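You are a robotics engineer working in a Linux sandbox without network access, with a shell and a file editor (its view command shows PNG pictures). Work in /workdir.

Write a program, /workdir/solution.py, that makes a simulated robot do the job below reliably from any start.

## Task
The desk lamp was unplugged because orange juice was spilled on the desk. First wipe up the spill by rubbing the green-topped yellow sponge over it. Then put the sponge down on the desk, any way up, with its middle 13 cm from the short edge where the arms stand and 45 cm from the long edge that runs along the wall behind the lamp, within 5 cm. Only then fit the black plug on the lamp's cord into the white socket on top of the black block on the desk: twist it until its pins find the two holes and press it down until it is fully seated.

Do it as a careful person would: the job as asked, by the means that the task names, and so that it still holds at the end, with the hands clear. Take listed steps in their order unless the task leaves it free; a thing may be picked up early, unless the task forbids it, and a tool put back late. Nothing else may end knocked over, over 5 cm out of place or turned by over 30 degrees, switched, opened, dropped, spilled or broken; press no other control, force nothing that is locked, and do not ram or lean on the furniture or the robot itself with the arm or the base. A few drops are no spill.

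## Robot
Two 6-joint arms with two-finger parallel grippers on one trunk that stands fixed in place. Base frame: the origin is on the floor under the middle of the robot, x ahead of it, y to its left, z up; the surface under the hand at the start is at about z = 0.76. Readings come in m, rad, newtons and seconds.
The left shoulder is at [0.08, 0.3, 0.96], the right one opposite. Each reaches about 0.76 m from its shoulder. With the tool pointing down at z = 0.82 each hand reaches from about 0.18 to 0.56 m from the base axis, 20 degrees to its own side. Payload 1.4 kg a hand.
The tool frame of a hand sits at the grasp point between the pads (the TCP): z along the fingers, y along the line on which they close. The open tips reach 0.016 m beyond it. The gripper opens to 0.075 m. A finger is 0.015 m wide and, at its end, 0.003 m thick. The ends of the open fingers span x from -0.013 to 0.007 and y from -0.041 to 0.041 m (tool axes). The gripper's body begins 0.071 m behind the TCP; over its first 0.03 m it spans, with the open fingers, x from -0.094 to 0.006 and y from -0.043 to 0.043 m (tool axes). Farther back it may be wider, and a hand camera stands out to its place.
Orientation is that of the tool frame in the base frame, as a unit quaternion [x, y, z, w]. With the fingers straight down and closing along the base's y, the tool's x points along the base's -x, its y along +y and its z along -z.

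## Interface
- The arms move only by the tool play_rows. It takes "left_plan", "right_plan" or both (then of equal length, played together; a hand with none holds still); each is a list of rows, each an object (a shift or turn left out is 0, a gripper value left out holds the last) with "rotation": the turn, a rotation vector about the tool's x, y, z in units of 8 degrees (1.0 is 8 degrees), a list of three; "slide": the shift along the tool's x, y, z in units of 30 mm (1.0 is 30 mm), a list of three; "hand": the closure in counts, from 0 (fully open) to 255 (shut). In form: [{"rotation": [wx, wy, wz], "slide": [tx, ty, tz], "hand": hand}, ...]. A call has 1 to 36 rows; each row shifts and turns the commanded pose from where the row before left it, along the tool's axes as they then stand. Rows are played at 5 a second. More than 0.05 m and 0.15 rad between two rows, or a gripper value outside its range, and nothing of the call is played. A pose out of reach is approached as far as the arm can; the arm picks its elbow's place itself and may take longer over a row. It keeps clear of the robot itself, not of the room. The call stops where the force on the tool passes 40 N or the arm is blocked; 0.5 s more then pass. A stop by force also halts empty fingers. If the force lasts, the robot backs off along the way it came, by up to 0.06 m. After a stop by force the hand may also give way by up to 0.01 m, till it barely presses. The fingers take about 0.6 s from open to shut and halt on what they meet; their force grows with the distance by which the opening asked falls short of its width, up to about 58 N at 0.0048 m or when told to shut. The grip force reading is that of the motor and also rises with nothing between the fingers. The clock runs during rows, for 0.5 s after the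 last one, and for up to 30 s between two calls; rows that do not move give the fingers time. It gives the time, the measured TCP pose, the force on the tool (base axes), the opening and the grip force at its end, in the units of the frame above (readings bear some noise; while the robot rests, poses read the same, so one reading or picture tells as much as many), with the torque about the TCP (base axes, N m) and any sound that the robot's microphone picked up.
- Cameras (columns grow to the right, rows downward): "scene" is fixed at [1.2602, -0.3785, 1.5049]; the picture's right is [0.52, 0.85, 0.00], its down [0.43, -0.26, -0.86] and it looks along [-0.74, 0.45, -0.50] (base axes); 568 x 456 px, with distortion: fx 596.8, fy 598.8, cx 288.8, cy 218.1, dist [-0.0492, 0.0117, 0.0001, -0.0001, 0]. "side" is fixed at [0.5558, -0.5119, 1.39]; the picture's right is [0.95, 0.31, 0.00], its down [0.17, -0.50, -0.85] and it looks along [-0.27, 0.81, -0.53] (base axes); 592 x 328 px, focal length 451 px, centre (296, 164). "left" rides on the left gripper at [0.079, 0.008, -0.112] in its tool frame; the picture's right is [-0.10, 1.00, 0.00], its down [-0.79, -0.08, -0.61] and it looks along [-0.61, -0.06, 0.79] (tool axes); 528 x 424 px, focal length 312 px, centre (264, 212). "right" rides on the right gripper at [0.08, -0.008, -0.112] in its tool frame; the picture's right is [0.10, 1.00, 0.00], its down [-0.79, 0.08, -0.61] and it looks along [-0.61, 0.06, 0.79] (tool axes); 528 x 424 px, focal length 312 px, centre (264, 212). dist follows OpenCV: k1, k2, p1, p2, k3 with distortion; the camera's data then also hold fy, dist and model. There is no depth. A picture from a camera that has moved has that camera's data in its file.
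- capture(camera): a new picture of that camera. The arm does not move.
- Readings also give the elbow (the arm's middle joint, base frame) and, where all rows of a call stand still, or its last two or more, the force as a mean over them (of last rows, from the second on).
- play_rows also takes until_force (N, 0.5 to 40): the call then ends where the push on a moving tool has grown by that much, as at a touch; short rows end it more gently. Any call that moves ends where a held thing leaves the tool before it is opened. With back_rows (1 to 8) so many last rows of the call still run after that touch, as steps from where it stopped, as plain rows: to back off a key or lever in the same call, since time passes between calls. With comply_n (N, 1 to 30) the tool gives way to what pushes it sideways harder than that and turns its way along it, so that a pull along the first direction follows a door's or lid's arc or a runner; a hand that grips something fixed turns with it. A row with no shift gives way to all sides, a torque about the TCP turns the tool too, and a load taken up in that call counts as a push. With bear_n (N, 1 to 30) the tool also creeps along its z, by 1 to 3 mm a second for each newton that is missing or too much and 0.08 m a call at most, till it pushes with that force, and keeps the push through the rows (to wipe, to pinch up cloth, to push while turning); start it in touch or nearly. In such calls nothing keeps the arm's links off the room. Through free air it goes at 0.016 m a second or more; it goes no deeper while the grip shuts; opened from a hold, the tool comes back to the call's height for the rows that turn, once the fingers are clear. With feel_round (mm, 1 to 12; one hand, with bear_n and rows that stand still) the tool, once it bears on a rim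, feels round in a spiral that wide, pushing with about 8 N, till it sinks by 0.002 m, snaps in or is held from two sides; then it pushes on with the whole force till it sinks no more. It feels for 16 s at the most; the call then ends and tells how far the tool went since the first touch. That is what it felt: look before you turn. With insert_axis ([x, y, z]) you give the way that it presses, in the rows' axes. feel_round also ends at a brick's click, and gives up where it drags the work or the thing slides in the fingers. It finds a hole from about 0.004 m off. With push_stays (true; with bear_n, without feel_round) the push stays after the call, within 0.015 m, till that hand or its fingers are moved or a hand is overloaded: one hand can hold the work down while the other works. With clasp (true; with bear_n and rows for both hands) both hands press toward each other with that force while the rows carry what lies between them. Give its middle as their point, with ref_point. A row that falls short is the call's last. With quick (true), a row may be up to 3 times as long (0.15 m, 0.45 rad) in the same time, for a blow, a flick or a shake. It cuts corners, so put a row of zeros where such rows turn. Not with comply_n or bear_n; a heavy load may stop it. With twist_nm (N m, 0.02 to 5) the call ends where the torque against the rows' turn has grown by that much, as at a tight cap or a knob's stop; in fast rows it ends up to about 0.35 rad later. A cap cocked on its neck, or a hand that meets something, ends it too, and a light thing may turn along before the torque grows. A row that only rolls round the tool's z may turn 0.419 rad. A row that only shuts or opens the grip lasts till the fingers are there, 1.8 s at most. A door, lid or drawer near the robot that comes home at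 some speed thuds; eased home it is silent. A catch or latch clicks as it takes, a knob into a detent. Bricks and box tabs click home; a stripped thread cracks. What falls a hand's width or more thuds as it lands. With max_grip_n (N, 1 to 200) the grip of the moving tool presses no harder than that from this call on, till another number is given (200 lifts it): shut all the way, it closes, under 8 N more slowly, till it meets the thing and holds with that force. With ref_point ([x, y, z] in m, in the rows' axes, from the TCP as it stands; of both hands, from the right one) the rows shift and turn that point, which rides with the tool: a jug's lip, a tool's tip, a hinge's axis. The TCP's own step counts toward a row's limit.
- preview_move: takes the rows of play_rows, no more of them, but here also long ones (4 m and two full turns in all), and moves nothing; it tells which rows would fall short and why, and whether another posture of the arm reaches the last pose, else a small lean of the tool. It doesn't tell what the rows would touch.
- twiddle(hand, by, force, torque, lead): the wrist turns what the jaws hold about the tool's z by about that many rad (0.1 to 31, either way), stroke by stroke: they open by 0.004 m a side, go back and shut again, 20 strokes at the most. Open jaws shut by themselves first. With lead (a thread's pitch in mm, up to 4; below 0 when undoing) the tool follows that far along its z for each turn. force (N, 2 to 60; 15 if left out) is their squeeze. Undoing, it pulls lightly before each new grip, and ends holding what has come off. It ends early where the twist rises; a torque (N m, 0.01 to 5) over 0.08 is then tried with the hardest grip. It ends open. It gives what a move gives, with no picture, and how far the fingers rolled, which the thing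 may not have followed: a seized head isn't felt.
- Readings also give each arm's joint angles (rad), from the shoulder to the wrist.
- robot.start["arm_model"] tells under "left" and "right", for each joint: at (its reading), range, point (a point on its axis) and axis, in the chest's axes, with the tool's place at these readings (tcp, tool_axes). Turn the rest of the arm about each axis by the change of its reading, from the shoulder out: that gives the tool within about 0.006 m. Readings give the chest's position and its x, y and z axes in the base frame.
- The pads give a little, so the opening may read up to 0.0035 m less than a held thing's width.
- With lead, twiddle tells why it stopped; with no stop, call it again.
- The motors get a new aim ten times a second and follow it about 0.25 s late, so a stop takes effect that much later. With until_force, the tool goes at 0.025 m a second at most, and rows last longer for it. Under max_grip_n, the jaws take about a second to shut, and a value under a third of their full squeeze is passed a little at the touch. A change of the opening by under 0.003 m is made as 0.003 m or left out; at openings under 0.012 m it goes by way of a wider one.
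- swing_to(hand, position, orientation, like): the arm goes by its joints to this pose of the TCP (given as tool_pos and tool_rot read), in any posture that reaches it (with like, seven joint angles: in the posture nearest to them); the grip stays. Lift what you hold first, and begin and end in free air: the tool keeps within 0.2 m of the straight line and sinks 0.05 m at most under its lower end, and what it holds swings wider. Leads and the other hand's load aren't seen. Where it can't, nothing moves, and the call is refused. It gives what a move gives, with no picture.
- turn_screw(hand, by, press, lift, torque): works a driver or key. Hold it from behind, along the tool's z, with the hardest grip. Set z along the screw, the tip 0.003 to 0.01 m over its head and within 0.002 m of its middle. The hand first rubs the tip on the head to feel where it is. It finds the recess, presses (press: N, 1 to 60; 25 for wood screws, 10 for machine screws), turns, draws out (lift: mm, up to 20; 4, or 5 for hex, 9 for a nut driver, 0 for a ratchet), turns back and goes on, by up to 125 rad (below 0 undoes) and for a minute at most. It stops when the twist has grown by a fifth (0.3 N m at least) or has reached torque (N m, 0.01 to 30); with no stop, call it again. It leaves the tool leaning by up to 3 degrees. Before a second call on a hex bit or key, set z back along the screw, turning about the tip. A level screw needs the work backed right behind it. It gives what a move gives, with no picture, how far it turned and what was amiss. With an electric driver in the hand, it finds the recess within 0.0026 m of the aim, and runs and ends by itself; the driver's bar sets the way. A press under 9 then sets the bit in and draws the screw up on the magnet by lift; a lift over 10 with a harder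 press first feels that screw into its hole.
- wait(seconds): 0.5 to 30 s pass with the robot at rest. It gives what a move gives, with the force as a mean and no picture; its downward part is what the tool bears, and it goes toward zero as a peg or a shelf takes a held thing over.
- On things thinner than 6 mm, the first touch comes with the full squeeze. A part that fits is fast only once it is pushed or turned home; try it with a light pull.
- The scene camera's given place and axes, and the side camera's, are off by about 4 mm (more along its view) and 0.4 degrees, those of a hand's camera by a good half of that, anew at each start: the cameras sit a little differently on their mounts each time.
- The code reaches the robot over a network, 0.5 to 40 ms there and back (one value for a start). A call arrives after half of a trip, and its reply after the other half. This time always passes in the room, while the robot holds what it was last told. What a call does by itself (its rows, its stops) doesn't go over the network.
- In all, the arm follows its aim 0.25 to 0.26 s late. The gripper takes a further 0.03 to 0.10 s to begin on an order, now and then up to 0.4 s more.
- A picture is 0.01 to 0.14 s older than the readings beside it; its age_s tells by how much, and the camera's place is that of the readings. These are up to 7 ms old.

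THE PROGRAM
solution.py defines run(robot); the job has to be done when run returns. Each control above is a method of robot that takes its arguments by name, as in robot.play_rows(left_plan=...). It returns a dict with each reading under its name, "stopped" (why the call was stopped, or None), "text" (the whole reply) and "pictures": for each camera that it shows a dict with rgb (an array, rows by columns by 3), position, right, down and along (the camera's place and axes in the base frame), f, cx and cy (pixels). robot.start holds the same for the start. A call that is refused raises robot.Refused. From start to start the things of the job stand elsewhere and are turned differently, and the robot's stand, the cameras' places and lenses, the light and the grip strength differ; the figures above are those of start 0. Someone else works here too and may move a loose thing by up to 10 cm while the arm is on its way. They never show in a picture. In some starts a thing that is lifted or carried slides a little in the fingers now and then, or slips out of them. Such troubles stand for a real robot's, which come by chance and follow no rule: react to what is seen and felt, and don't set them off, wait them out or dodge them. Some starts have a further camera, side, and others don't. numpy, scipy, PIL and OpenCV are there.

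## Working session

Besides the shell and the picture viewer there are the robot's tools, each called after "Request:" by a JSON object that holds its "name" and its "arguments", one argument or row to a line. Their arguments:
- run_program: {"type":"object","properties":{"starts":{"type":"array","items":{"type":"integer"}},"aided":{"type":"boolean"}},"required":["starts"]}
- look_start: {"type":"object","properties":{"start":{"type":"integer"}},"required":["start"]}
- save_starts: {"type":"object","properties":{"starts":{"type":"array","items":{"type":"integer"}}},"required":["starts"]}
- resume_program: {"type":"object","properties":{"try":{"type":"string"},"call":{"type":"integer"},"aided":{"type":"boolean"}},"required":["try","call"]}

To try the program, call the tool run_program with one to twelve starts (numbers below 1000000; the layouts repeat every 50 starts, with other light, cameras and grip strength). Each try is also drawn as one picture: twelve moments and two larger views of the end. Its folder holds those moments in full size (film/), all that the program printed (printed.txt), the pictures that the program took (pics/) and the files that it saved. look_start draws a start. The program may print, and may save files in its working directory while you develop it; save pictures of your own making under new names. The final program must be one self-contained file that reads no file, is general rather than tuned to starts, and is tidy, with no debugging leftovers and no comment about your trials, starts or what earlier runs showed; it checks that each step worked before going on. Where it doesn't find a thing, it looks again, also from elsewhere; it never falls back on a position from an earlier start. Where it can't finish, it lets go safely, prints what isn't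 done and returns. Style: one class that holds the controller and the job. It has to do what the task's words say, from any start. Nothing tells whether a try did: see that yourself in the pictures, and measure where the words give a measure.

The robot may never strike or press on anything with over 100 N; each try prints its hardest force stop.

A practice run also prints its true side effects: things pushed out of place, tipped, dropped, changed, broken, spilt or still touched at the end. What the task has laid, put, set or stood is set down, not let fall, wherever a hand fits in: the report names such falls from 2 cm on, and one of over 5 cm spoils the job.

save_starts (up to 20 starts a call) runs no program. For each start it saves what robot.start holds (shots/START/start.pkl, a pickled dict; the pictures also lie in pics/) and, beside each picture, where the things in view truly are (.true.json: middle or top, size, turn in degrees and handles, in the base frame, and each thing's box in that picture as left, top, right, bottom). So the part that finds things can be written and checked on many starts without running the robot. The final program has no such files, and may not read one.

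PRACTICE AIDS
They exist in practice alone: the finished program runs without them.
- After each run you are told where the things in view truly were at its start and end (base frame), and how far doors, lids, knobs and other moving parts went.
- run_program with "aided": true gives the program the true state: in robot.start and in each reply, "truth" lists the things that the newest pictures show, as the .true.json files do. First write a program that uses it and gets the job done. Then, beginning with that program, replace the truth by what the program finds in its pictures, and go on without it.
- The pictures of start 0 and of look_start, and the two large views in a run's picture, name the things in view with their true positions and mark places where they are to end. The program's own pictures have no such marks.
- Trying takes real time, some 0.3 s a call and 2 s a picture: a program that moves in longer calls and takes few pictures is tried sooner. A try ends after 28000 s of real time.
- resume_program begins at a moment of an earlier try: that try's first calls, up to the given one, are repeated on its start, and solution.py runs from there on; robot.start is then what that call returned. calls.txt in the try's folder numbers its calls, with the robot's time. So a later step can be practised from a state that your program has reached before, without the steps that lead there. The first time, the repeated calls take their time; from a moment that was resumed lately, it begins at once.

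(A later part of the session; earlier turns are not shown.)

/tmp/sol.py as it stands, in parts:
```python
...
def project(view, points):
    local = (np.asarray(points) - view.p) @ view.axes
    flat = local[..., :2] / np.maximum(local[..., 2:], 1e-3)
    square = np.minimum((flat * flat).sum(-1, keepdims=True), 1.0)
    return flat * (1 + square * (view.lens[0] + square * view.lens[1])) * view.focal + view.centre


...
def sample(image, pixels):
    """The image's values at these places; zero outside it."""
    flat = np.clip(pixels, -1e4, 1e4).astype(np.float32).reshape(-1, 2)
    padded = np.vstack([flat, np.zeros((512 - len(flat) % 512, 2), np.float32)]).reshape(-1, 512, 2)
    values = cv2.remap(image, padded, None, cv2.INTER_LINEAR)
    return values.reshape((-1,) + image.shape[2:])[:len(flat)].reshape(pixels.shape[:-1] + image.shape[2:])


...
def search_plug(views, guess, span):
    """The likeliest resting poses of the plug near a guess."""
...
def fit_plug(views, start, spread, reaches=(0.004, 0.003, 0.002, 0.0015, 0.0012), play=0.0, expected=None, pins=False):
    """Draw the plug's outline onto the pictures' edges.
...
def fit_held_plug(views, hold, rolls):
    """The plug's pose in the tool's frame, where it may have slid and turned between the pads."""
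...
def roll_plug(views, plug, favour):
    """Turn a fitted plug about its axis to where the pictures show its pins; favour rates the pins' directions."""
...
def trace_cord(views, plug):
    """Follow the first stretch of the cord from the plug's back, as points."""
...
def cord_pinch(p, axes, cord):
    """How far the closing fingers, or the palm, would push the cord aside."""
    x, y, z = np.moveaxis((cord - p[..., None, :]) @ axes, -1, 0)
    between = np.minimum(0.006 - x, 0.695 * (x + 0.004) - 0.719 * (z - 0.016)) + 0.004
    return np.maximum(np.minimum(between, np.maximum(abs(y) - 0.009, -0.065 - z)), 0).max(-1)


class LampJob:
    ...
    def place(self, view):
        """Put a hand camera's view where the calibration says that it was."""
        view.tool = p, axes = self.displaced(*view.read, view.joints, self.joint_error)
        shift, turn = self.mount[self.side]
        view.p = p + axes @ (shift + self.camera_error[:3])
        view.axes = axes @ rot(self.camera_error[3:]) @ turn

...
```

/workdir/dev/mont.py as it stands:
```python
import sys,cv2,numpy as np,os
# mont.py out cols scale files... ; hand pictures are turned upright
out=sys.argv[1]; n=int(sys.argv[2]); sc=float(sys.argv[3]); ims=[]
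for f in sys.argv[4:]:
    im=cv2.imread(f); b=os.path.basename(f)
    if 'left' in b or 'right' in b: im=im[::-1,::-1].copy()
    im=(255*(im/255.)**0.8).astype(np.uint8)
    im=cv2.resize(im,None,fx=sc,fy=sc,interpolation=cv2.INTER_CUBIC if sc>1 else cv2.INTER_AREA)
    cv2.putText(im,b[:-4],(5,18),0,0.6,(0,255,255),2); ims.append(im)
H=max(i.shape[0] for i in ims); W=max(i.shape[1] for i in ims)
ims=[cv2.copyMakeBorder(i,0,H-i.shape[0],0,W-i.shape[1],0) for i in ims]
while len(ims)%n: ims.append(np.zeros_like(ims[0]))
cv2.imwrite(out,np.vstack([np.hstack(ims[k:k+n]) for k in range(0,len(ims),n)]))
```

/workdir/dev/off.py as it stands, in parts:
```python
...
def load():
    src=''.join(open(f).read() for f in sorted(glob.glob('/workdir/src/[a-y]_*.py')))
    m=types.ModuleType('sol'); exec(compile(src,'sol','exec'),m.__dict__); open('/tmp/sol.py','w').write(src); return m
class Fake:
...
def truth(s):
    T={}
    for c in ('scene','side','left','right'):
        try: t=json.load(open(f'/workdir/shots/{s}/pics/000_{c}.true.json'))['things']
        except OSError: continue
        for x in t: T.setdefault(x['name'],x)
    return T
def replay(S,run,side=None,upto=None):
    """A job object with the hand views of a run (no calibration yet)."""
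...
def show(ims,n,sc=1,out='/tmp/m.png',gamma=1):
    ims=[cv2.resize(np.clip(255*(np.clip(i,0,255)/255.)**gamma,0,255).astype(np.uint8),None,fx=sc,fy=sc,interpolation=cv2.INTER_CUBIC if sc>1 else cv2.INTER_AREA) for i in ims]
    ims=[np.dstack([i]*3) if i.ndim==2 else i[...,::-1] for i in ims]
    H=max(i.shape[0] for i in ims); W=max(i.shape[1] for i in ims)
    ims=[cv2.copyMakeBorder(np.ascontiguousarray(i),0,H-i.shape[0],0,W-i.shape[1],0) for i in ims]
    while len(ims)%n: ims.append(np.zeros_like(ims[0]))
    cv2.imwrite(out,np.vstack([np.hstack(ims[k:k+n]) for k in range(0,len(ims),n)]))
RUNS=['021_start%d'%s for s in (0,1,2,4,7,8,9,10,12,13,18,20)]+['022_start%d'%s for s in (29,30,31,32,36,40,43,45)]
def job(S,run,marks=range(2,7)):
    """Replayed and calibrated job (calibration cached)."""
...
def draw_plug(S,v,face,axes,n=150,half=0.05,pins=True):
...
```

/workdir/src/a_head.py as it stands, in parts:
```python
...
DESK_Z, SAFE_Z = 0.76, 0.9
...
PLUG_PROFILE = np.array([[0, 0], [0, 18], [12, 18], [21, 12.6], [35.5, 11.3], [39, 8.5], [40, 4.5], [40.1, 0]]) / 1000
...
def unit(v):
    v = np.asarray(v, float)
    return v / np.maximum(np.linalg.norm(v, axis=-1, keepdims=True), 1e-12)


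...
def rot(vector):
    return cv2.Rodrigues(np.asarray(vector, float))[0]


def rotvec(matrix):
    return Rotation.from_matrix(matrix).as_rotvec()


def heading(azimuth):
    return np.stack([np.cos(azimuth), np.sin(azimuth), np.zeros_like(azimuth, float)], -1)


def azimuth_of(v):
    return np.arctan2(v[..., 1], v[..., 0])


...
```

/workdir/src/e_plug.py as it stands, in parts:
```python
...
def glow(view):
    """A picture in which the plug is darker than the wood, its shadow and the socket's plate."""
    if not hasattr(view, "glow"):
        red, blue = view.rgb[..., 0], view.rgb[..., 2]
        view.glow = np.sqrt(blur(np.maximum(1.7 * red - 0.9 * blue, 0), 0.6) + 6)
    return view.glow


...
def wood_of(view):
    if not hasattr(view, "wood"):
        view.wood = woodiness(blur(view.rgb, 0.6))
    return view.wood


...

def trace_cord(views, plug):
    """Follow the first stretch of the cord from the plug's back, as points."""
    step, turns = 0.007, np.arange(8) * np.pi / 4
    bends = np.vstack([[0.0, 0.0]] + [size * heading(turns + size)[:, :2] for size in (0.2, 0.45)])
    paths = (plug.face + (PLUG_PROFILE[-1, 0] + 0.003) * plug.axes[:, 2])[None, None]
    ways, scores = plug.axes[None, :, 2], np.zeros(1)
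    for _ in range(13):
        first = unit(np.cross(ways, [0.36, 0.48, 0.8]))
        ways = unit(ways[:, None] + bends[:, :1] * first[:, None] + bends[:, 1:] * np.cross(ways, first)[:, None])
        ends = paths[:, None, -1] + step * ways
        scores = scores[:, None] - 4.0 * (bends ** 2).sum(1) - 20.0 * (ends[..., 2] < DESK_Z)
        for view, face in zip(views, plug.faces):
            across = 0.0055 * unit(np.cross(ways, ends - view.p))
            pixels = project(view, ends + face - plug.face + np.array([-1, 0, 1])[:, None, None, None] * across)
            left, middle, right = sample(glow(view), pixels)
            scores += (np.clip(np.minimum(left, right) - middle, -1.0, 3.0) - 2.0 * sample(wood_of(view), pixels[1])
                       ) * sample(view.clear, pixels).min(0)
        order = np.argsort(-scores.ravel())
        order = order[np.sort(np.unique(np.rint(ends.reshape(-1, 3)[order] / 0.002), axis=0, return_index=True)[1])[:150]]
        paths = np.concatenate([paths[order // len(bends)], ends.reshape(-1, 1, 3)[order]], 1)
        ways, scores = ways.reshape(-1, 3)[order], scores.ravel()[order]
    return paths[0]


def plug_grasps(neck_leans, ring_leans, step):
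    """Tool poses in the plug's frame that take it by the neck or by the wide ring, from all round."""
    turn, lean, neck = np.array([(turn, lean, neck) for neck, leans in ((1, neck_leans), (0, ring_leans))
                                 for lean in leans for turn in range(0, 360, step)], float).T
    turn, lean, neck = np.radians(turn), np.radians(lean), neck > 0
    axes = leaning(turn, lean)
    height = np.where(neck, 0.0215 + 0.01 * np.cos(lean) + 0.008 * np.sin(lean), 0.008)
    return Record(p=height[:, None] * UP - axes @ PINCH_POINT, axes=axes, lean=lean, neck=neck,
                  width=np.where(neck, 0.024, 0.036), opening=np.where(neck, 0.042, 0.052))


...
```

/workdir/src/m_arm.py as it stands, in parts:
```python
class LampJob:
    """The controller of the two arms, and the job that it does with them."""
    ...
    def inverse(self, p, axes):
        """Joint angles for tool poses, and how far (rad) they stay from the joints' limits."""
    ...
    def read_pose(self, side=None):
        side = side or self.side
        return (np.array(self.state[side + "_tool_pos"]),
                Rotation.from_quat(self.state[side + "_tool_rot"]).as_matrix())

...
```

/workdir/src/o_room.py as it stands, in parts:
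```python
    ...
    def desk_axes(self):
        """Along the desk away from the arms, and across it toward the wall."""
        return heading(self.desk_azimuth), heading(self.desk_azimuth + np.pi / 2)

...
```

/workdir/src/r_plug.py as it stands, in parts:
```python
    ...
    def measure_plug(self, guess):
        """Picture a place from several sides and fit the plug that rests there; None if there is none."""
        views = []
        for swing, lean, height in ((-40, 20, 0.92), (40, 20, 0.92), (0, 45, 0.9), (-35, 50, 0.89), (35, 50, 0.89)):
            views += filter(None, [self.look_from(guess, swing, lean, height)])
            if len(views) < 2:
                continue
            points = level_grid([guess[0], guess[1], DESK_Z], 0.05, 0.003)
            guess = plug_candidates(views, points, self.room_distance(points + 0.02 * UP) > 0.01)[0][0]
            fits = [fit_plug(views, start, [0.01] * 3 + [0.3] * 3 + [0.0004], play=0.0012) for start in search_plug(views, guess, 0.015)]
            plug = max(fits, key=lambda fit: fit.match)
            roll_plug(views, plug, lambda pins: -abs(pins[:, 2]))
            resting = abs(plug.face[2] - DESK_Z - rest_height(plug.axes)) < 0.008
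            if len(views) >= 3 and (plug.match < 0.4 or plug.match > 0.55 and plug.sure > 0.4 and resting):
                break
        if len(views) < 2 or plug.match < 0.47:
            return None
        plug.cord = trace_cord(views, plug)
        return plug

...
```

```bash
cd /workdir; for s in 39 5 1 2; do echo == $s; cut -c1-190 runs/026_start$s/trace.txt; done
```

```text
== 39
  1   !  ['right hand out of reach, approached as far as the arm can: r']
 36 plug [468.7 270.8 775.4] 0.84 0.84 3 swell -0.627501519674331
 36 plan 0.87 True 50.0
 46 took p [465.6 237.7 786.5] az -90 lean 41 F [0.5, -1.0, 1.9] w 0.0239 ([0.47, 0.262, 0.778], -1.0, 92)
 50 inspect p [469.8 248.3 829.5] az -8 lean 1 F [6.9, -1.0, -0.4] w 0.0239 ([0.456, 0.251, 0.807], 65.0, 54)
 50 hold [0.3 0.8 1.4] [-3.2  1.6  5.2] 0.63
 55 hover p [528.3 387.9 872.6] az -70 lean 52 F [0.9, -1.2, 1.0] w 0.0239 ([0.532, 0.378, 0.847], -6.0, 1)
 55 hold2 [-0.2 -0.1 -0.1] [-0.0 -0.2 -2.4] 0.62
 55 socket [-1.4  0.1  0.6]
 59 low off [-1.8 -0.3] sunk -5.6 p [524.1 387.6 864.8] az -68 lean 52 F [0.9, 0.7, 1.3] w 0.0239 ([0.528, 0.378, 0.839], -3.0, 1)
 61 down off [0.8 0.9] sunk 1.6 p [526.3 388.8 857.2] az -68 lean 52 F [0.7, 1.1, 3.3] w 0.0239 ([0.53, 0.38, 0.832], -3.0, 1)
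 62   ! stopped in row 10 (left hand): the arm was blocked; the commanded pose []
 63 wiggle off [1.3 1.3] sunk 3.7 p [527.3 389.1 855.6] az -67 lean 52 F [2.8, 1.5, 1.1] w 0.0232 ([0.532, 0.378, 0.829], -1.0, 5)
 64 press 10 off [0.4 3.3] sunk 6.0 p [526.6 390.8 851.5] az -67 lean 52 F [2.0, 0.7, 9.7] w 0.0232 ([0.532, 0.378, 0.828], 0.0, 5)
 65 press 15 off [-2.3  6.7] sunk 13.6 p [524.1 393.6 843.4] az -67 lean 50 F [-3.3, -2.9, 12.8] w 0.0232 ([0.531, 0.38, 0.821], 0.0, 2)
 66 press 20 off [-2.3  7.6] sunk 14.8 p [524.1 394.4 840.7] az -67 lean 50 F [0.9, -0.5, 19.4] w 0.0232 ([0.531, 0.38, 0.819], 0.0, 2)
 67   !  ['heard: snap']
 67 press 24 off [-3.1  7.6] sunk 18.2 p [523.3 394.3 836.6] az -67 lean 50 F [-0.8, -0.6, 22.6] w 0.0232 ([0.53, 0.38, 0.816], 0.0, 1)
 69 unload off [-1.0  5.2] sunk 17.5 p [524.9 392.2 841.7] az -67 lean 51 F [-3.2, -3.1, 2.5] w 0.0232 ([0.53, 0.38, 0.816], 0.0, 1)
 73   ! stopped in row 2 (left hand): the arm was blocked (forearm on somethin []
 74 end p [502.3 385.0 871.4] az -73 lean 52 F [-4.5, -3.1, -1.4] w 0.0502 ([0.53, 0.38, 0.816], 0.0, 1)
== 5
  1   !  ['right hand out of reach, approached as far as the arm can: r']
 42 plug [604.0 182.8 777.5] 0.78 0.02 5 swell -0.3592346585465071
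 42 plan 0.90 True 50.0
 63 took p [600.0 178.3 817.6] az 53 lean 52 F [3.4, -2.0, 0.8] w 0.0238 ([0.605, 0.176, 0.79], 103.0, 0)
 65   ! stopped in row 12 (left hand): the held thing left the tool; the comma []
 65 inspect p [529.8 201.9 838.5] az -4 lean 11 F [0.5, 0.5, -0.1] w 0.0 ([0.553, 0.187, 0.783], 105.0, 41)
 79 plug [546.2 190.4 772.6] 0.78 1.11 3 swell -0.08738878931604964
 79 plan 0.84 True 65.0
 94 took p [563.4 198.1 806.3] az -5 lean 32 F [-3.5, 0.1, 1.6] w 0.023 ([0.561, 0.187, 0.78], 97.0, 49)
 96   ! stopped in row 8 (left hand): the held thing left the tool; the comman []
 96 inspect p [521.3 207.2 839.8] az -11 lean 6 F [0.8, 0.5, 1.1] w 0.0 ([0.566, 0.194, 0.778], 19.0, 90)
116 plug [561.5 209.5 775.9] 0.79 0.32 5 swell -0.25386088442079174
116 plan -0.46 True 80.0
130 took p [571.3 185.2 783.2] az -66 lean 59 F [-3.3, 2.5, 4.2] w 0.0227 ([0.572, 0.206, 0.778], 25.0, 88)
134 inspect p [521.6 206.1 838.2] az -12 lean 6 F [1.3, -0.6, 1.4] w 0.0227 ([0.502, 0.206, 0.82], 83.0, 67)
134 hold [6.2 0.4 6.8] [-6.1  0.3 -6.2] 0.66
139 hover p [574.0 331.7 873.0] az 72 lean 74 F [-0.4, -0.3, 1.0] w 0.0227 ([0.58, 0.332, 0.845], 180.0, 1)
139 hold2 [ 0.3  0.2 -0.4] [0.2 0.5 1.2] 0.67
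139 socket [-1.1  0.7  0.5]
142 low off [-0.0  0.0] sunk -7.5 p [573.4 330.6 869.6] az 70 lean 74 F [-0.1, -1.2, 0.7] w 0.0227 ([0.58, 0.331, 0.842], 178.0, 1)
144 down off [2.1 1.1] sunk -0.3 p [575.0 331.8 862.0] az 71 lean 74 F [-0.7, -0.2, 2.4] w 0.0227 ([0.582, 0.332, 0.835], 178.0, 1)
146 wiggle off [1.2 4.4] sunk -0.1 p [574.0 334.5 861.9] az 71 lean 75 F [-6.8, 4.2, 1.6] w 0.0227 ([0.581, 0.335, 0.835], 179.0, 2)
148 wiggle off [-0.8  4.1] sunk -0.2 p [572.0 334.1 862.1] az 71 lean 76 F [-2.6, 2.3, 1.3] w 0.0227 ([0.579, 0.335, 0.835], 179.0, 2)
== 1
  1   !  ['right hand out of reach, approached as far as the arm can: r']
 42 plug [554.6 248.0 777.7] 0.78 0.40 5 swell -0.33107210264717896
 42 plan 0.99 True 50.0
 55 took p [544.8 245.1 816.0] az -23 lean 51 F [-3.4, 0.5, 1.4] w 0.0241 ([0.557, 0.251, 0.789], -30.0, 8)
 59 inspect p [467.6 247.9 837.6] az -8 lean 0 F [-4.9, 0.5, 0.1] w 0.0241 ([0.458, 0.254, 0.815], -19.0, 49)
 59 hold [ 0.1 -0.2 -0.4] [-1.8  0.2  2.1] 0.65
 64 hover p [522.9 379.4 874.2] az 8 lean 49 F [0.3, -0.3, 1.7] w 0.0244 ([0.533, 0.381, 0.847], 0.0, 2)
 64 hold2 [-0.5 -0.3  1.2] [ 1.1  0.6 -2.8] 0.56
 64 socket [-1.2 -0.3  0.6]
 67 low off [-0.1 -0.2] sunk -6.6 p [520.6 376.9 867.6] az 11 lean 49 F [-0.9, -0.4, 1.5] w 0.0244 ([0.53, 0.379, 0.841], 2.0, 2)
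 69 down off [0.4 0.8] sunk 1.1 p [521.0 377.9 858.6] az 11 lean 49 F [-3.3, -1.6, 7.0] w 0.0241 ([0.531, 0.38, 0.832], 2.0, 2)
 71 wiggle off [2.7 1.1] sunk 6.1 p [522.7 378.4 855.0] az 11 lean 50 F [1.3, 0.4, 0.1] w 0.0239 ([0.531, 0.381, 0.828], 0.0, 4)
 72 press 10 off [0.0 0.6] sunk 8.1 p [520.5 377.9 851.5] az 10 lean 49 F [2.2, 0.8, 7.5] w 0.0239 ([0.531, 0.381, 0.827], 0.0, 4)
 73 press 15 off [-3.2  0.2] sunk 14.1 p [517.8 377.6 844.9] az 10 lean 48 F [2.2, 0.2, 10.9] w 0.0241 ([0.531, 0.381, 0.822], 0.0, 2)
 74 press 20 off [-7.0  0.2] sunk 17.9 p [514.4 377.7 839.9] az 11 lean 47 F [0.3, -0.3, 16.4] w 0.0241 ([0.531, 0.381, 0.821], 0.0, 2)
 75 press 24 off [-9.1 -0.9] sunk 22.7 p [512.9 376.6 834.5] az 10 lean 46 F [2.3, 0.6, 19.6] w 0.0241 ([0.531, 0.381, 0.821], 0.0, 2)
 76   ! stopped in row 3 (left hand): the arm was blocked; the commanded pose  []
 76 press 28 off [0.7 0.2] sunk 13.5 p [520.7 377.4 846.2] az 10 lean 50 F [-6.0, -0.9, 6.7] w 0.0241 ([0.53, 0.38, 0.82], 0.0, 1)
 78 unload off [ 0.2 -0.4] sunk 14.4 p [520.5 376.9 845.9] az 10 lean 49 F [-2.9, -1.0, 4.1] w 0.0241 ([0.53, 0.381, 0.82], 0.0, 2)
 83 end p [453.8 366.4 883.0] az 10 lean 42 F [-2.0, -0.8, -2.7] w 0.0502 ([0.53, 0.38, 0.82], 0.0, 1)
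== 2
  1   !  ['right hand out of reach, approached as far as the arm can: r']
 42 plug [481.2 303.4 776.8] 0.77 0.38 5 swell -0.227385551326497
 42 plan 0.95 True 59.99999999999999
 55 took p [467.1 264.2 895.1] az 73 lean 61 F [1.2, -0.7, -1.6] w 0.042 ([0.485, 0.299, 0.789], -108.0, 3)
 69 plug [482.0 302.9 776.8] 0.87 0.43 3 swell -0.09787036826883837
 69 plan 0.98 True 50.0
 82 took p [480.8 306.8 816.9] az -85 lean 49 F [-2.8, 0.6, 1.5] w 0.0242 ([0.485, 0.299, 0.789], -108.0, 4)
 86 inspect p [518.6 252.0 842.6] az -6 lean 1 F [0.8, -0.6, 1.6] w 0.0242 ([0.506, 0.251, 0.82], -41.0, 50)
 86 hold [0.0 0.0 0.2] [ 0.5 -1.2 -7.9] 0.74
 91 hover p [571.6 382.4 874.7] az 23 lean 51 F [-2.2, -0.7, 2.7] w 0.0242 ([0.582, 0.38, 0.848], -1.0, 0)
 91 hold2 [ 0.4 -0.0 -0.8] [-0.4  0.1 -0.1] 0.70
 91 socket [-0.5  0.6  0.3]
 93 low off [0.4 0.3] sunk -6.4 p [572.0 383.5 867.3] az 24 lean 51 F [4.4, 0.2, 2.0] w 0.0242 ([0.582, 0.381, 0.84], 0.0, 0)
 95 down off [-0.6 -0.1] sunk 0.9 p [571.1 383.2 859.2] az 24 lean 51 F [-2.7, -1.0, 5.8] w 0.0242 ([0.581, 0.38, 0.833], 0.0, 0)
 97 wiggle off [0.5 0.1] sunk 6.2 p [572.1 383.2 854.3] az 23 lean 51 F [-1.4, -1.1, 4.0] w 0.0242 ([0.581, 0.38, 0.827], 0.0, 2)
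 98 press 10 off [-2.4 -1.1] sunk 11.2 p [569.8 382.2 848.6] az 23 lean 50 F [1.9, 0.4, 7.4] w 0.0242 ([0.581, 0.38, 0.825], 0.0, 2)
 99 press 15 off [-4.3 -2.2] sunk 15.7 p [568.3 381.1 843.4] az 23 lean 49 F [0.9, 1.5, 11.0] w 0.0242 ([0.581, 0.38, 0.822], 0.0, 2)
100 press 20 off [-7.7 -2.6] sunk 19.2 p [565.2 380.8 838.4] az 23 lean 49 F [1.5, 1.1, 17.6] w 0.0242 ([0.581, 0.38, 0.82], 0.0, 2)
101 press 24 off [-9.4 -2.1] sunk 22.1 p [563.9 381.3 835.0] az 23 lean 48 F [3.8, 1.8, 20.3] w 0.0242 ([0.581, 0.38, 0.819], 0.0, 2)
102   ! stopped in row 3 (left hand): the arm was blocked; the commanded pose  ['heard: snap']
102 press 28 off [-1.0 -0.6] sunk 18.3 p [570.6 382.5 842.1] az 24 lean 51 F [-6.1, -0.4, 4.3] w 0.0242 ([0.58, 0.38, 0.816], 0.0, 1)
104 unload off [-1.7 -0.9] sunk 18.9 p [570.2 382.3 841.6] az 23 lean 51 F [-6.4, -0.9, 4.0] w 0.0242 ([0.58, 0.38, 0.816], 0.0, 1)
109 end p [506.8 359.5 881.4] az 23 lean 43 F [-2.3, 0.9, -2.7] w 0.0504 ([0.58, 0.38, 0.816], 0.0, 1)
```

```bash
cd /workdir && cat > /tmp/t23.py <<'E'
import sys; sys.path.insert(0,'/workdir/dev')
from off import *
np.set_printoptions(precision=2,suppress=True,linewidth=200)
S=load()
def go(run,lo,hi):
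    start,log,*_=pickle.load(open(f'/workdir/runs/{run}/log.pkl','rb'))
    if 'pictures' not in start or 'left' not in start['pictures']: return
    d=S.LampJob(Fake(start))
    for i,(name,k,r) in enumerate(log):
        if name!='play_rows': continue
        side='left' if 'left_plan' in k else 'right'; d.side=side
        p,a=d.aim[side]; r0=d.read_pose(); q0=d.inverse(*r0)[0]; rows=[]
        for row in k[side+'_plan']:
            p=p+a@np.array(row['slide'])*0.03; a=a@S.rot(np.array(row['rotation'])*np.radians(8)); rows.append(np.linalg.norm(p-r0[0])*1000)
        d.state=r; d.aim[side]=(p,a)
        if lo<=i+1<=hi: print(i+1,'lead q',d.inverse(p,a)[0]-q0,'dist',np.round(rows),'ang %.2f'%np.linalg.norm(S.rotvec(a@r0[1].T)),r['stopped'] or '')
        if r['stopped'] or 'out of reach' in r['text']: d.aim[side]=d.read_pose()
go('026_start1',73,76); go('026_start2',100,102); go('026_start39',62,73)
print([l for l in pickle.load(open('/workdir/runs/026_start39/log.pkl','rb'))[1][0][2]['text'].split('\n') if 'reach' in l])
E
python3 /tmp/t23.py; python3 dev/mont.py /tmp/m.png 2 1 $(ls runs/026_start39/film/*.png | tail -4)
```

```text
73 lead q [-0.    0.09  0.07  0.24  0.   -0.  ] dist [ 94. 108. 122. 122.] ang 0.39 
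74 lead q [-0.    0.11  0.09  0.31  0.   -0.  ] dist [127. 137. 148. 158. 158.] ang 0.52 
75 lead q [-0.    0.14  0.1   0.37  0.   -0.  ] dist [169. 185. 185.] ang 0.61 
76 lead q [-0.    0.16  0.12  0.42  0.   -0.  ] dist [196. 211. 211.] ang 0.70 stopped in row 3 (left hand): the arm was blocked; the commanded pose is now the measured one
100 lead q [-0.    0.13  0.09  0.31 -0.04 -0.  ] dist [135. 146. 157. 168. 168.] ang 0.53 
101 lead q [-0.    0.15  0.11  0.37 -0.04 -0.  ] dist [180. 197. 197.] ang 0.63 
102 lead q [-0.    0.17  0.12  0.43 -0.05 -0.  ] dist [209. 225. 225.] ang 0.73 stopped in row 3 (left hand): the arm was blocked; the commanded pose is now the measured one
62 lead q [-0.    0.01  0.02 -0.02 -0.01 -0.  ] dist [11. 11. 11. 11. 12. 11. 11. 11. 11. 11. 12. 12. 12. 11. 10. 11.] ang 0.01 stopped in row 10 (left hand): the arm was blocked; the commanded pose is now the measured one
64 lead q [ 0.    0.06  0.03 -0.01  0.11 -0.  ] dist [16. 32. 47. 47.] ang 0.13 
65 lead q [-0.    0.08  0.04 -0.02  0.17 -0.  ] dist [57. 70. 70.] ang 0.20 
66 lead q [-0.    0.11  0.06 -0.02  0.22 -0.  ] dist [77. 92. 92.] ang 0.26 
67 lead q [ 0.    0.13  0.07 -0.02  0.26 -0.  ] dist [ 99. 109. 109.] ang 0.31 
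68 lead q [ 0.    0.01  0.01 -0.    0.02 -0.  ] dist [90. 74. 58. 42. 26.  9.  9.] ang 0.03 
70 lead q [ 0.    0.01  0.   -0.    0.01 -0.  ] dist [5. 5.] ang 0.01 
71 lead q [ 0.    0.01  0.   -0.    0.01  0.  ] dist [5. 5. 5.] ang 0.02 
72 lead q [-0.11  0.05 -0.16  0.23  0.01 -0.17] dist [12. 21. 32. 42. 52.] ang 0.00 
73 lead q [-0.09 -0.   -0.18  0.16  0.   -0.01] dist [51. 64.] ang 0.09 stopped in row 2 (left hand): the arm was blocked (forearm on something outside); the commanded pose is now the measured one
['right hand out of reach, approached as far as the arm can: row 8 (row 8: joint 4 at its end (1 is at the shoulder); short by 0.011 m and 0.0 rad)']
```

View /tmp/m.png

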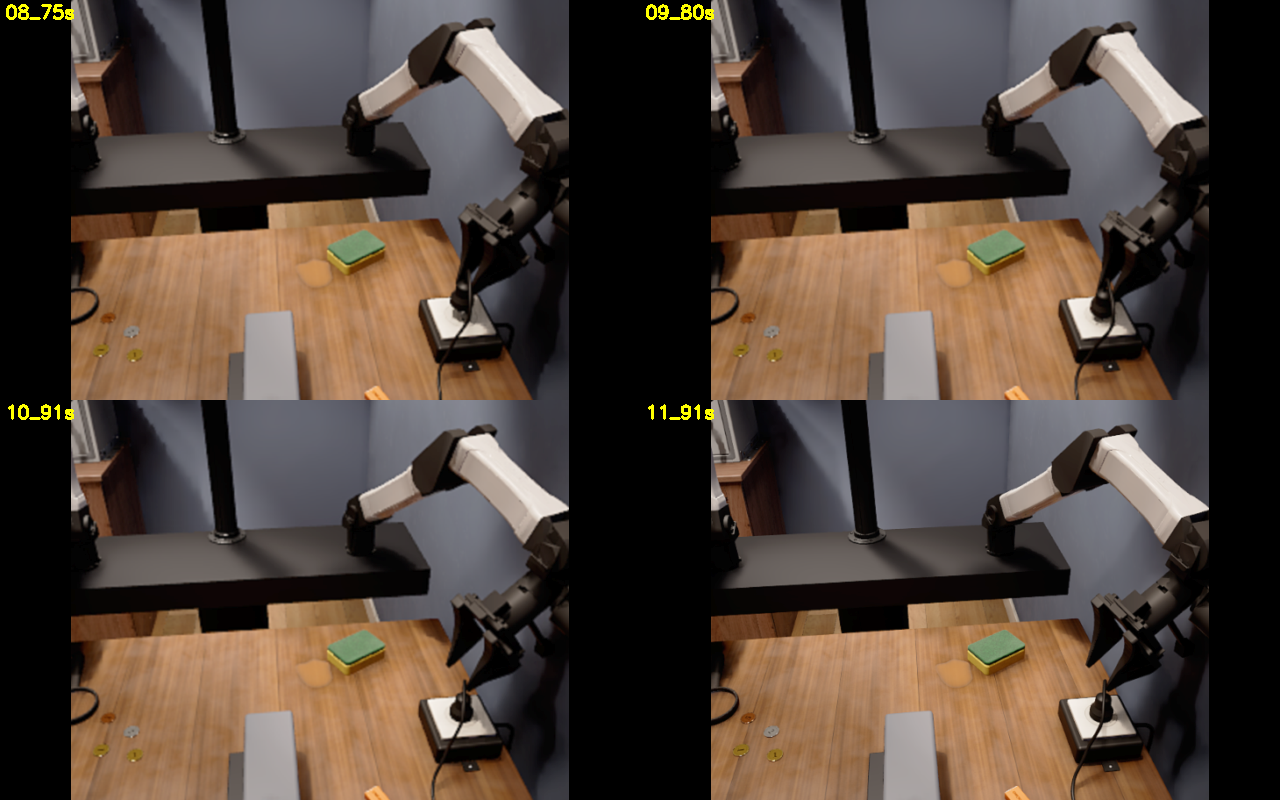

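```bash
cd /workdir && cat >> dev/off.py <<'E'
def rejob(S,run):
    """A run's views, placed by the calibration that the run saved."""
    d=replay(S,run)
    for v in d.views: d.place(v)
    return d
E
cat > /tmp/t24.py <<'E'
import sys,time; sys.path.insert(0,'/workdir/dev')
from off import *
np.set_printoptions(precision=2,suppress=True,linewidth=200)
S=load(); ims=[]
for s in (39,5,1,2):
    d=rejob(S,'026_start%d'%s)
    n,k=d.notes[-1]; hold=S.Record(**k['hold']); v=d.views[n]
    h=S.fit_held_plug([v],hold,np.radians([0,-15,15,-30,30])); p,a=v.tool
    ims.append(draw_plug(S,v,p+a@h.face,a@h.axes,330,0.05))
    print(s,'centre',(p+a@(h.face+0.011*h.axes[:,2]))*1000,v.truth['lamp plug']['centre'])
for v in [v for v in d.views if 42<v.call<=55][:4]: ims.append(cv2.resize(v.rgb[::-1,::-1][90:,97:431],(330,330))); print(v.call,v.tool[0],v.truth['lamp plug']['centre'])
show(ims,4)
E
python3 /tmp/t24.py
```

```text
39 centre [455.26 250.57 808.95] [0.456, 0.251, 0.807]
5 centre [500.47 211.03 821.18] [0.502, 0.206, 0.82]
1 centre [451.28 249.67 817.68] [0.458, 0.254, 0.815]
2 centre [502.63 253.66 820.96] [0.506, 0.251, 0.82]
46 [0.47 0.26 0.83] [0.484, 0.3, 0.789]
49 [0.47 0.28 0.82] [0.486, 0.302, 0.79]
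51 [0.48 0.3  0.81] [0.485, 0.308, 0.791]
```

View /tmp/m.png

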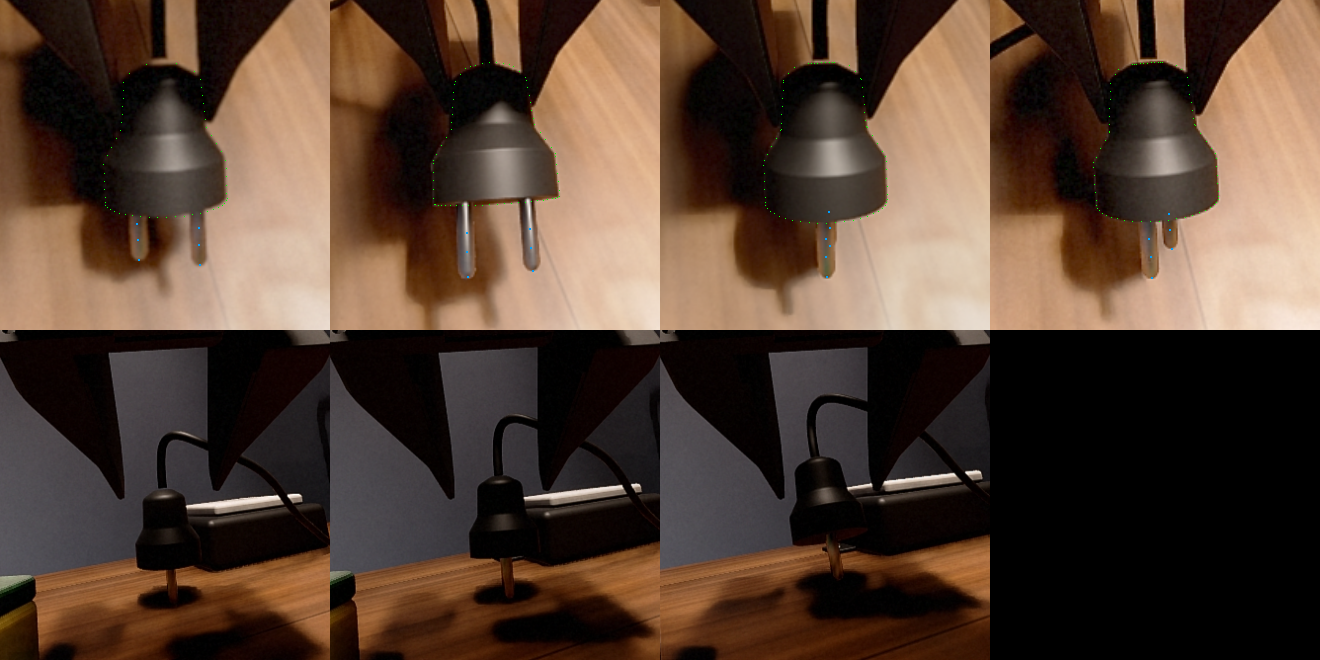

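```bash
cd /workdir && cat >> dev/off.py <<'E'
def fit_views(S,d,views,guess):
    fits=[S.fit_plug(views,st,[0.01]*3+[0.3]*3+[0.0004],play=0.0012) for st in S.search_plug(views,np.array(guess),0.015)]
    plug=max(fits,key=lambda f:f.match); S.roll_plug(views,plug,lambda pins:-abs(pins[:,2])); plug.cord=S.trace_cord(views,plug); return plug
def dots(S,v,pts,col=(0,255,0)):
    im=(255*(v.rgb.clip(0,255)/255)**0.7)
    for u in np.rint(S.project(v,pts)).astype(int): cv2.circle(im,(int(u[0]),int(u[1])),1,col,-1)
    return im[::-1,::-1]
E
cat > /tmp/t25.py <<'E'
import sys,time; sys.path.insert(0,'/workdir/dev')
from off import *
np.set_printoptions(precision=0,suppress=True,linewidth=200)
S=load(); d=rejob(S,'026_start2'); print([v.call for v in d.views])
V=[v for v in d.views if 28<v.call<=42][-5:]
plug=fit_views(S,d,V,[0.484,0.3,0.789])
print((plug.cord-plug.face).T*1000)
W=[v for v in d.views if v.call in (46,51)]+[v for v in d.views if 69<v.call<82][-1:]
for v in W[1:]:
    p,a=v.tool; print(((plug.cord-p)@a).T*1000,S.cord_pinch(p,a,plug.cord)*1000)
show([dots(S,v,plug.cord)[100:,50:480] for v in V[:3]+W],3)
E
python3 /tmp/t25.py
```

```text
[4, 7, 10, 13, 16, 19, 22, 25, 30, 33, 36, 39, 42, 46, 49, 51, 58, 63, 66, 69, 72, 75, 78, 81, 86, 91, 95, 97, 104, 109]
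[[  1.   0.  -0.  -3.  -7. -11. -16. -21. -26. -30. -33. -37. -43. -49.]
 [ -1.  -1.   0.   3.   7.  11.  14.  17.  20.  24.  30.  35.  39.  43.]
 [ 43.  50.  57.  63.  67.  70.  74.  78.  82.  86.  89.  90.  91.  92.]]
[[ -9. -15. -21. -27. -31. -36. -40. -44. -48. -52. -57. -59. -61. -63.]
 [ -2.  -1.   0.   4.   9.  14.  20.  26.  31.  37.  41.  47.  54.  60.]
 [  3.  -1.  -3.  -4.  -4.  -3.  -4.  -4.  -5.  -4.  -1.   2.   3.   5.]] 0.0
[[ -5. -10. -14. -17. -17. -16. -17. -17. -18. -17. -15. -12. -10.  -7.]
 [  0.  -1.  -2.  -5.  -9. -13. -18. -23. -28. -32. -34. -38. -44. -49.]
 [  2.  -3.  -8. -14. -20. -26. -31. -36. -41. -46. -53. -57. -61. -65.]] 24.856594802551992
```

View /tmp/m.png

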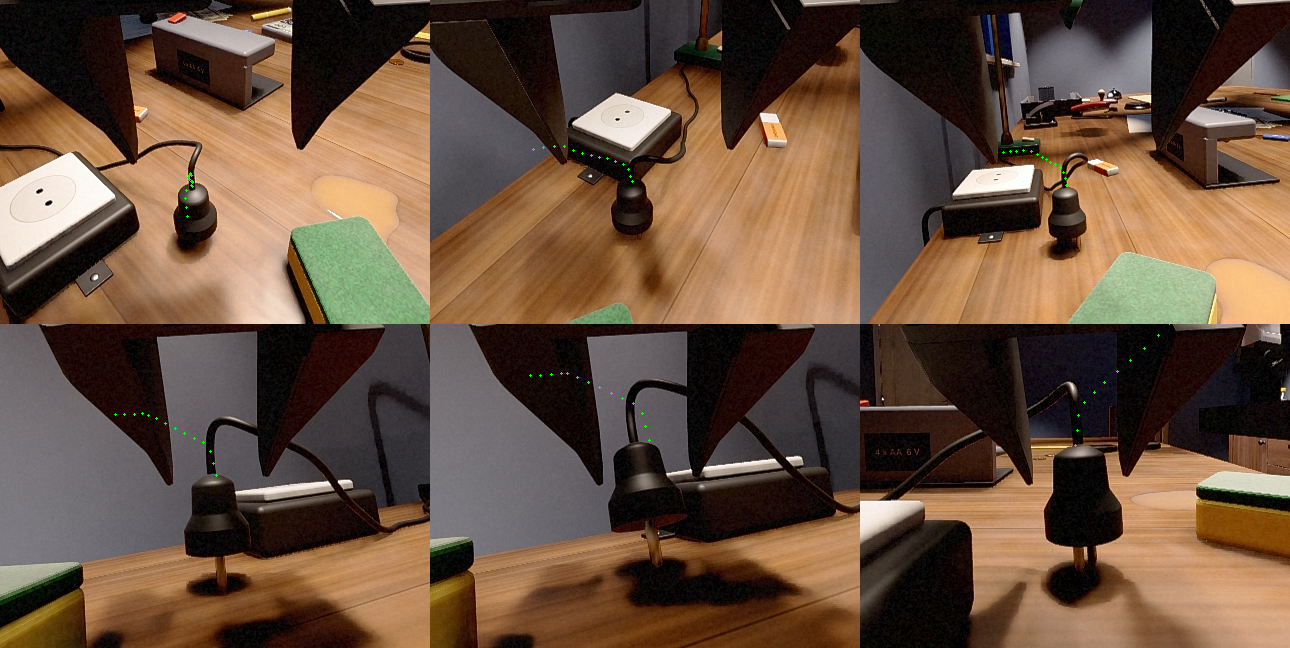

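```bash
cd /workdir && cat /tmp/t11.py | head -30; cat dev/e10.py; cat /tmp/t12.py
```

```text
import sys; sys.path.insert(0,'dev')
from off import *
import time
S=load(); ims=[]; np.set_printoptions(precision=1,suppress=True,linewidth=200)
for run in [r for r in RUNS if len(sys.argv)<2 or r.split("start")[1] in sys.argv[1:]]:
    d=job(S,run); off=(d.socket-np.array(d.T['desk socket']['centre']))*[1,1,0]; t=d.T['lamp plug']; c=np.array(t['centre'])+off
    ex,ey=d.desk_axes(); d.corner=np.r_[d.socket[:2],0.76]-0.33*ex+0.068*ey
    d.sponge=S.fit_sponge(d.views[0],np.array(d.T['sponge']['centre']),0.05); d.map_desk()
    G=S.level_grid(d.corner+0.3*ex-0.3*ey,0.29,0.004,d.desk_azimuth)
    t0=time.process_time()
    C=S.plug_candidates([d.views[0],d.views[-2],d.views[2]]+d.fixed_views(),G,d.room_distance(G+0.02*S.UP)>0.012)
    V=d.views[7:12]
    C2=[(c,0)]
    F=[S.fit_plug(V,*h) for h in S.search_plug(V,C2[0][0],0.015)]
    f=S.roll_plug(V,max(F,key=lambda f:f.match),lambda x:-1.0*abs(x[:,2])); cord=S.trace_cord(V,f)
    print(d.n,'cand %.0f %.0f'%(np.linalg.norm((C[0][0]-c)[:2])*1e3,np.linalg.norm((C2[0][0]-c)[:2])*1e3),np.array([x[1] for x in C]).round(2).tolist(),'err',(f.face+0.0105*f.axes[:,2]-c)*1e3,'tilt %.0f/%.0f'%(np.degrees(np.arccos(f.axes[2,2])),t['tilt']),
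      'roll %.0f sure %.2f'%(np.degrees(S.wrap(S.azimuth_of(f.axes[:,0])-np.radians(t['yaw']),np.pi)),f.sure),'up %.0f'%np.degrees(np.arcsin(f.axes[2,0])),'m %.2f'%f.match,'sw %.1f'%(f.swell*1e3),'%.1fs'%(time.process_time()-t0))
    for v in V[1:4]:
        im=draw_plug(S,v,f.face,f.axes,120,0.11); c=f.face+0.01*f.axes[:,2]; x=S.project(v,c); r=0.11*v.focal[0]/np.linalg.norm(c-v.p)
        for u in np.rint(((x-S.project(v,cord))/r+1)/2*119).astype(int): cv2.circle(im,(int(u[0]),int(u[1])),1,(255,0,255),-1)
        ims.append(im)
show(ims,12)
def run(robot):
    d=Dev(robot)
    try:
        V=list(d.first_views.values()); sp=sponge_candidates(V)[0][0]
        C=[c for c,_ in socket_candidates(V) if np.linalg.norm(c-sp)<0.45]
        d.choose_arm(C[0])
        for sw,ln,h in ((0,0,0.99),(-40,10,0.96)): d.look_from(sp-[0,0,0.03],sw,ln,h)
        d.find_socket(C)
        print([v.marks and len(v.marks.ring)+len(v.marks.outline) for v in d.views],np.round(d.socket,4),round(np.degrees(d.desk_azimuth),1),np.round(np.degrees(d.joint_error),1),np.round(d.camera_error[:3]*1e3,1))
        pl=np.array(d.thing('lamp plug')['centre']) if d.thing('lamp plug') else d.socket-[0,0.12,0.02]
        for sw,ln,h in ((0,10,0.93),(-40,25,0.91),(40,25,0.91),(25,50,0.89),(-25,50,0.89)): d.look_from(pl,sw,ln,h)
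        g=d.socket+heading(d.desk_azimuth)*-0.2+heading(d.desk_azimuth+np.pi/2)*-0.3; g[2]=0.76
        for sw,ln,h in ((0,0,0.99),(30,10,0.96)): d.look_from(g,sw,ln,h)
    finally: d.save()
import sys; sys.path.insert(0,'dev')
from off import *
import time
S=load(); np.set_printoptions(precision=2,suppress=True,linewidth=200)
LY={12:-61,16:-51,31:-67,36:-58,37:-55,41:-66,18:98,29:129,32:145,39:90,40:150,43:111,46:92,47:127}
G=S.plug_grasps(range(25,86,5),range(25,71,5),5)
for s in range(50):
    d=S.LampJob(Fake(s)); T=truth(s); d.side='right' if s==7 else 'left'
    d.socket=np.r_[T['desk socket']['centre'][:2],S.SOCKET_Z]; d.desk_azimuth=np.radians(T['desk socket']['yaw']); ex,ey=d.desk_axes(); d.corner=np.r_[d.socket[:2],0.76]-0.33*ex+0.07*ey
    B=np.zeros((141,141),np.uint8); B[66:107,54:75]=1; d.bulky=0.005*cv2.distanceTransform(1-B,cv2.DIST_L2,3)
    d.sponge=S.Record(middle=d.sponge_goal(),yaw=0.0); t=T['lamp plug']
    A=S.rot(S.UP*np.radians(t['yaw']))
    if s in LY: A=S.rot(S.UP*np.radians(LY[s]-90))@S.rot([np.radians(t['tilt']),0,0])
    face=np.array(t['centre'])-0.0105*A[:,2]; top=face+0.043*A[:,2]
    to=S.unit((d.corner+0.593*ex-0.03*ey-top)*[1,1,0]); a=np.linspace(0,1.57,6)[:,None]
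    cord=top+0.035*(np.sin(a)*A[:,2]+(1-np.cos(a))*to); cord=np.vstack([cord,cord[-1]+np.outer([0.01,0.02,0.03],to)])
    plug=S.Record(face=face,axes=A,cord=cord)
    t0=time.process_time(); fit,flip=d.socket_merit(G,0.008); k=fit>-0.2; g=S.pick(G,k); fit=fit[k]
    i,m=d.plan_plug(plug,g,fit); p,R=S.tool_at(face,A,S.pick(g,i))
    line=f"{s}{'L' if s in LY else ' '} {m:.2f} {'neck' if g.neck[i] else 'ring'} th {np.degrees(g.lean[i]):.0f}"
    if m<0.45:
        pl=d.plan_shift(plug,g,fit); line+=f" pick {d.pick_merit(plug,g)[i]:.2f} fit {fit[i]:.2f} -> shift turn {np.degrees(pl.turn):.0f} by {(pl.moved.face-face)[:2]} ease {pl.ease:.2f} after {pl.after:.2f} th {np.degrees(pl.grasp.lean):.0f} {pl.grasp.neck} {time.process_time()-t0:.1f}s\n"
        line='\n'+line
    print(line,end=' | ')
```

```bash
cd /workdir && python3 - <<'E'
p='src/e_plug.py'; s=open(p).read()
a=s.index('def trace_cord'); b=s.index('def plug_grasps')
s=s[:a]+'''def trace_cord(views, plug, onward):
    """Follow the first stretch of the cord from the plug's back, as points; in the end it runs onward and down."""
    step, turns = 0.007, np.arange(8) * np.pi / 4
    bends = np.vstack([[0.0, 0.0]] + [size * heading(turns + 2 * size)[:, :2] for size in (0.17, 0.4, 0.7)])
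    paths = (plug.face + (PLUG_PROFILE[-1, 0] + 0.003) * plug.axes[:, 2])[None, None]
    ways, scores = plug.axes[None, :, 2], np.zeros(1)
    for count in range(18):
        first = unit(np.cross(ways, [0.36, 0.48, 0.8]))
        ways = unit(ways[:, None] + bends[:, :1] * first[:, None] + bends[:, 1:] * np.cross(ways, first)[:, None])
        ends = paths[:, None, -1] + step * ways
        scores = (scores[:, None] - (2.0 + 0.3 * count) * (bends ** 2).sum(1) - 20.0 * (ends[..., 2] < DESK_Z)
                  + 0.8 * (count > 2) * np.minimum(ways @ onward, 0.5) - 1.5 * (count > 5) * np.maximum(ways[..., 2], 0))
        for view, face in zip(views, plug.faces):
            across = 0.0055 * unit(np.cross(ways, ends - view.p))
            pixels = project(view, ends + face - plug.face + np.array([-1, 0, 1])[:, None, None, None] * across)
            left, middle, right = sample(glow(view), pixels)
            scores += (np.clip(np.minimum(left, right) - middle, -0.5, 3.0) - 2.0 * sample(wood_of(view), pixels[1])
                       ) * sample(view.clear, pixels).min(0)
        order = np.argsort(-scores.ravel())
        order = order[np.sort(np.unique(np.rint(ends.reshape(-1, 3)[order] / 0.002), axis=0, return_index=True)[1])[:400]]
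        paths = np.concatenate([paths[order // len(bends)], ends.reshape(-1, 1, 3)[order]], 1)
        ways, scores = ways.reshape(-1, 3)[order], scores.ravel()[order]
    return paths[0, :15]


'''+s[b:]
open(p,'w').write(s)
p='src/r_plug.py'; s=open(p).read()
s=s.replace("trace_cord(views, plug)","trace_cord(views, plug, self.desk_axes()[0])")
open(p,'w').write(s)
p='dev/off.py'; s=open(p).read()
s=s.replace("S.trace_cord(views,plug)","S.trace_cord(views,plug,d.desk_axes()[0])")
open(p,'w').write(s)
E
cat > /tmp/t26.py <<'E'
import sys,time; sys.path.insert(0,'/workdir/dev')
from off import *
np.set_printoptions(precision=0,suppress=True,linewidth=200)
S=load(); ims=[]; sets=[]
for run in RUNS:
    d=job(S,run); t=d.T['lamp plug']; c=np.array(t['centre'])+(d.socket-np.array(d.T['desk socket']['centre']))*[1,1,0]
    sets.append((d.n,d,[d.views[i] for i in (8,9,11)],c))
for s,lo in ((2,28),(5,28),(1,28),(5,70)):
    d=rejob(S,'026_start%d'%s); V=[v for v in d.views if v.call>lo+2][:3]; sets.append((s,d,V,V[0].truth['lamp plug']['centre']))
for n,d,V,c in sets:
    t0=time.process_time(); f=fit_views(S,d,V,c); ex,ey=d.desk_axes()
    print(n,'%.2f %.2f tilt %.0f dir %.0f anchor %.0f %.1fs'%(f.match,f.sure,np.degrees(np.arccos(f.axes[2,2])),np.degrees(S.azimuth_of(f.cord[-1]-f.cord[0])),np.degrees(S.azimuth_of(d.socket+0.263*ex+0.04*ey-f.face)),time.process_time()-t0),end=' | ')
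    for v in V[:2]:
        im=draw_plug(S,v,f.face,f.axes,130,0.11); c=f.face+0.01*f.axes[:,2]; x=S.project(v,c); r=0.11*v.focal[0]/np.linalg.norm(c-v.p)
        for u in np.rint(((x-S.project(v,f.cord))/r+1)/2*129).astype(int): cv2.circle(im,(int(u[0]),int(u[1])),1,(255,0,255),-1)
        cv2.putText(im,str(n),(2,125),0,0.4,(255,255,255)); ims.append(im)
show(ims,12)
E
python3 /tmp/t26.py
```

```text
0 0.65 0.44 tilt 3 dir 16 anchor 47 0.7s | 1 0.80 0.37 tilt 7 dir -19 anchor 36 0.7s | 2 0.83 0.27 tilt 2 dir -11 anchor 19 0.7s | 4 0.78 0.36 tilt 2 dir 63 anchor 39 0.7s | 7 0.73 0.40 tilt 2 dir -88 anchor -6 0.8s | 8 0.77 0.45 tilt 2 dir -26 anchor 36 0.7s | 9 0.82 0.27 tilt 6 dir -19 anchor 12 0.7s | 10 0.83 0.60 tilt 8 dir 42 anchor 38 0.7s | 12 0.74 0.89 tilt 105 dir 55 anchor 39 0.7s | 13 0.59 0.02 tilt 2 dir -6 anchor 57 0.7s | 18 0.80 0.72 tilt 89 dir -9 anchor 29 0.7s | 20 0.59 0.40 tilt 1 dir 60 anchor 6 0.7s | 29 0.43 0.46 tilt 76 dir 25 anchor 46 0.7s | 30 0.82 0.08 tilt 2 dir -30 anchor 29 0.7s | 31 0.90 0.45 tilt 90 dir 34 anchor 26 0.6s | 32 0.54 0.29 tilt 53 dir 14 anchor 41 0.7s | 36 0.75 0.04 tilt 65 dir 82 anchor 30 0.7s | 40 0.74 0.60 tilt 75 dir 43 anchor 40 0.7s | 43 0.81 0.23 tilt 89 dir 23 anchor 21 0.7s | 45 0.78 0.24 tilt 6 dir -25 anchor 13 0.7s | 2 0.86 0.16 tilt 3 dir -4 anchor 19 0.7s | 5 0.77 0.03 tilt 1 dir 66 anchor 40 0.7s | 1 0.79 0.45 tilt 7 dir -13 anchor 36 0.7s | 5 0.80 1.02 tilt 40 dir 57 anchor 33 0.6s | 
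```

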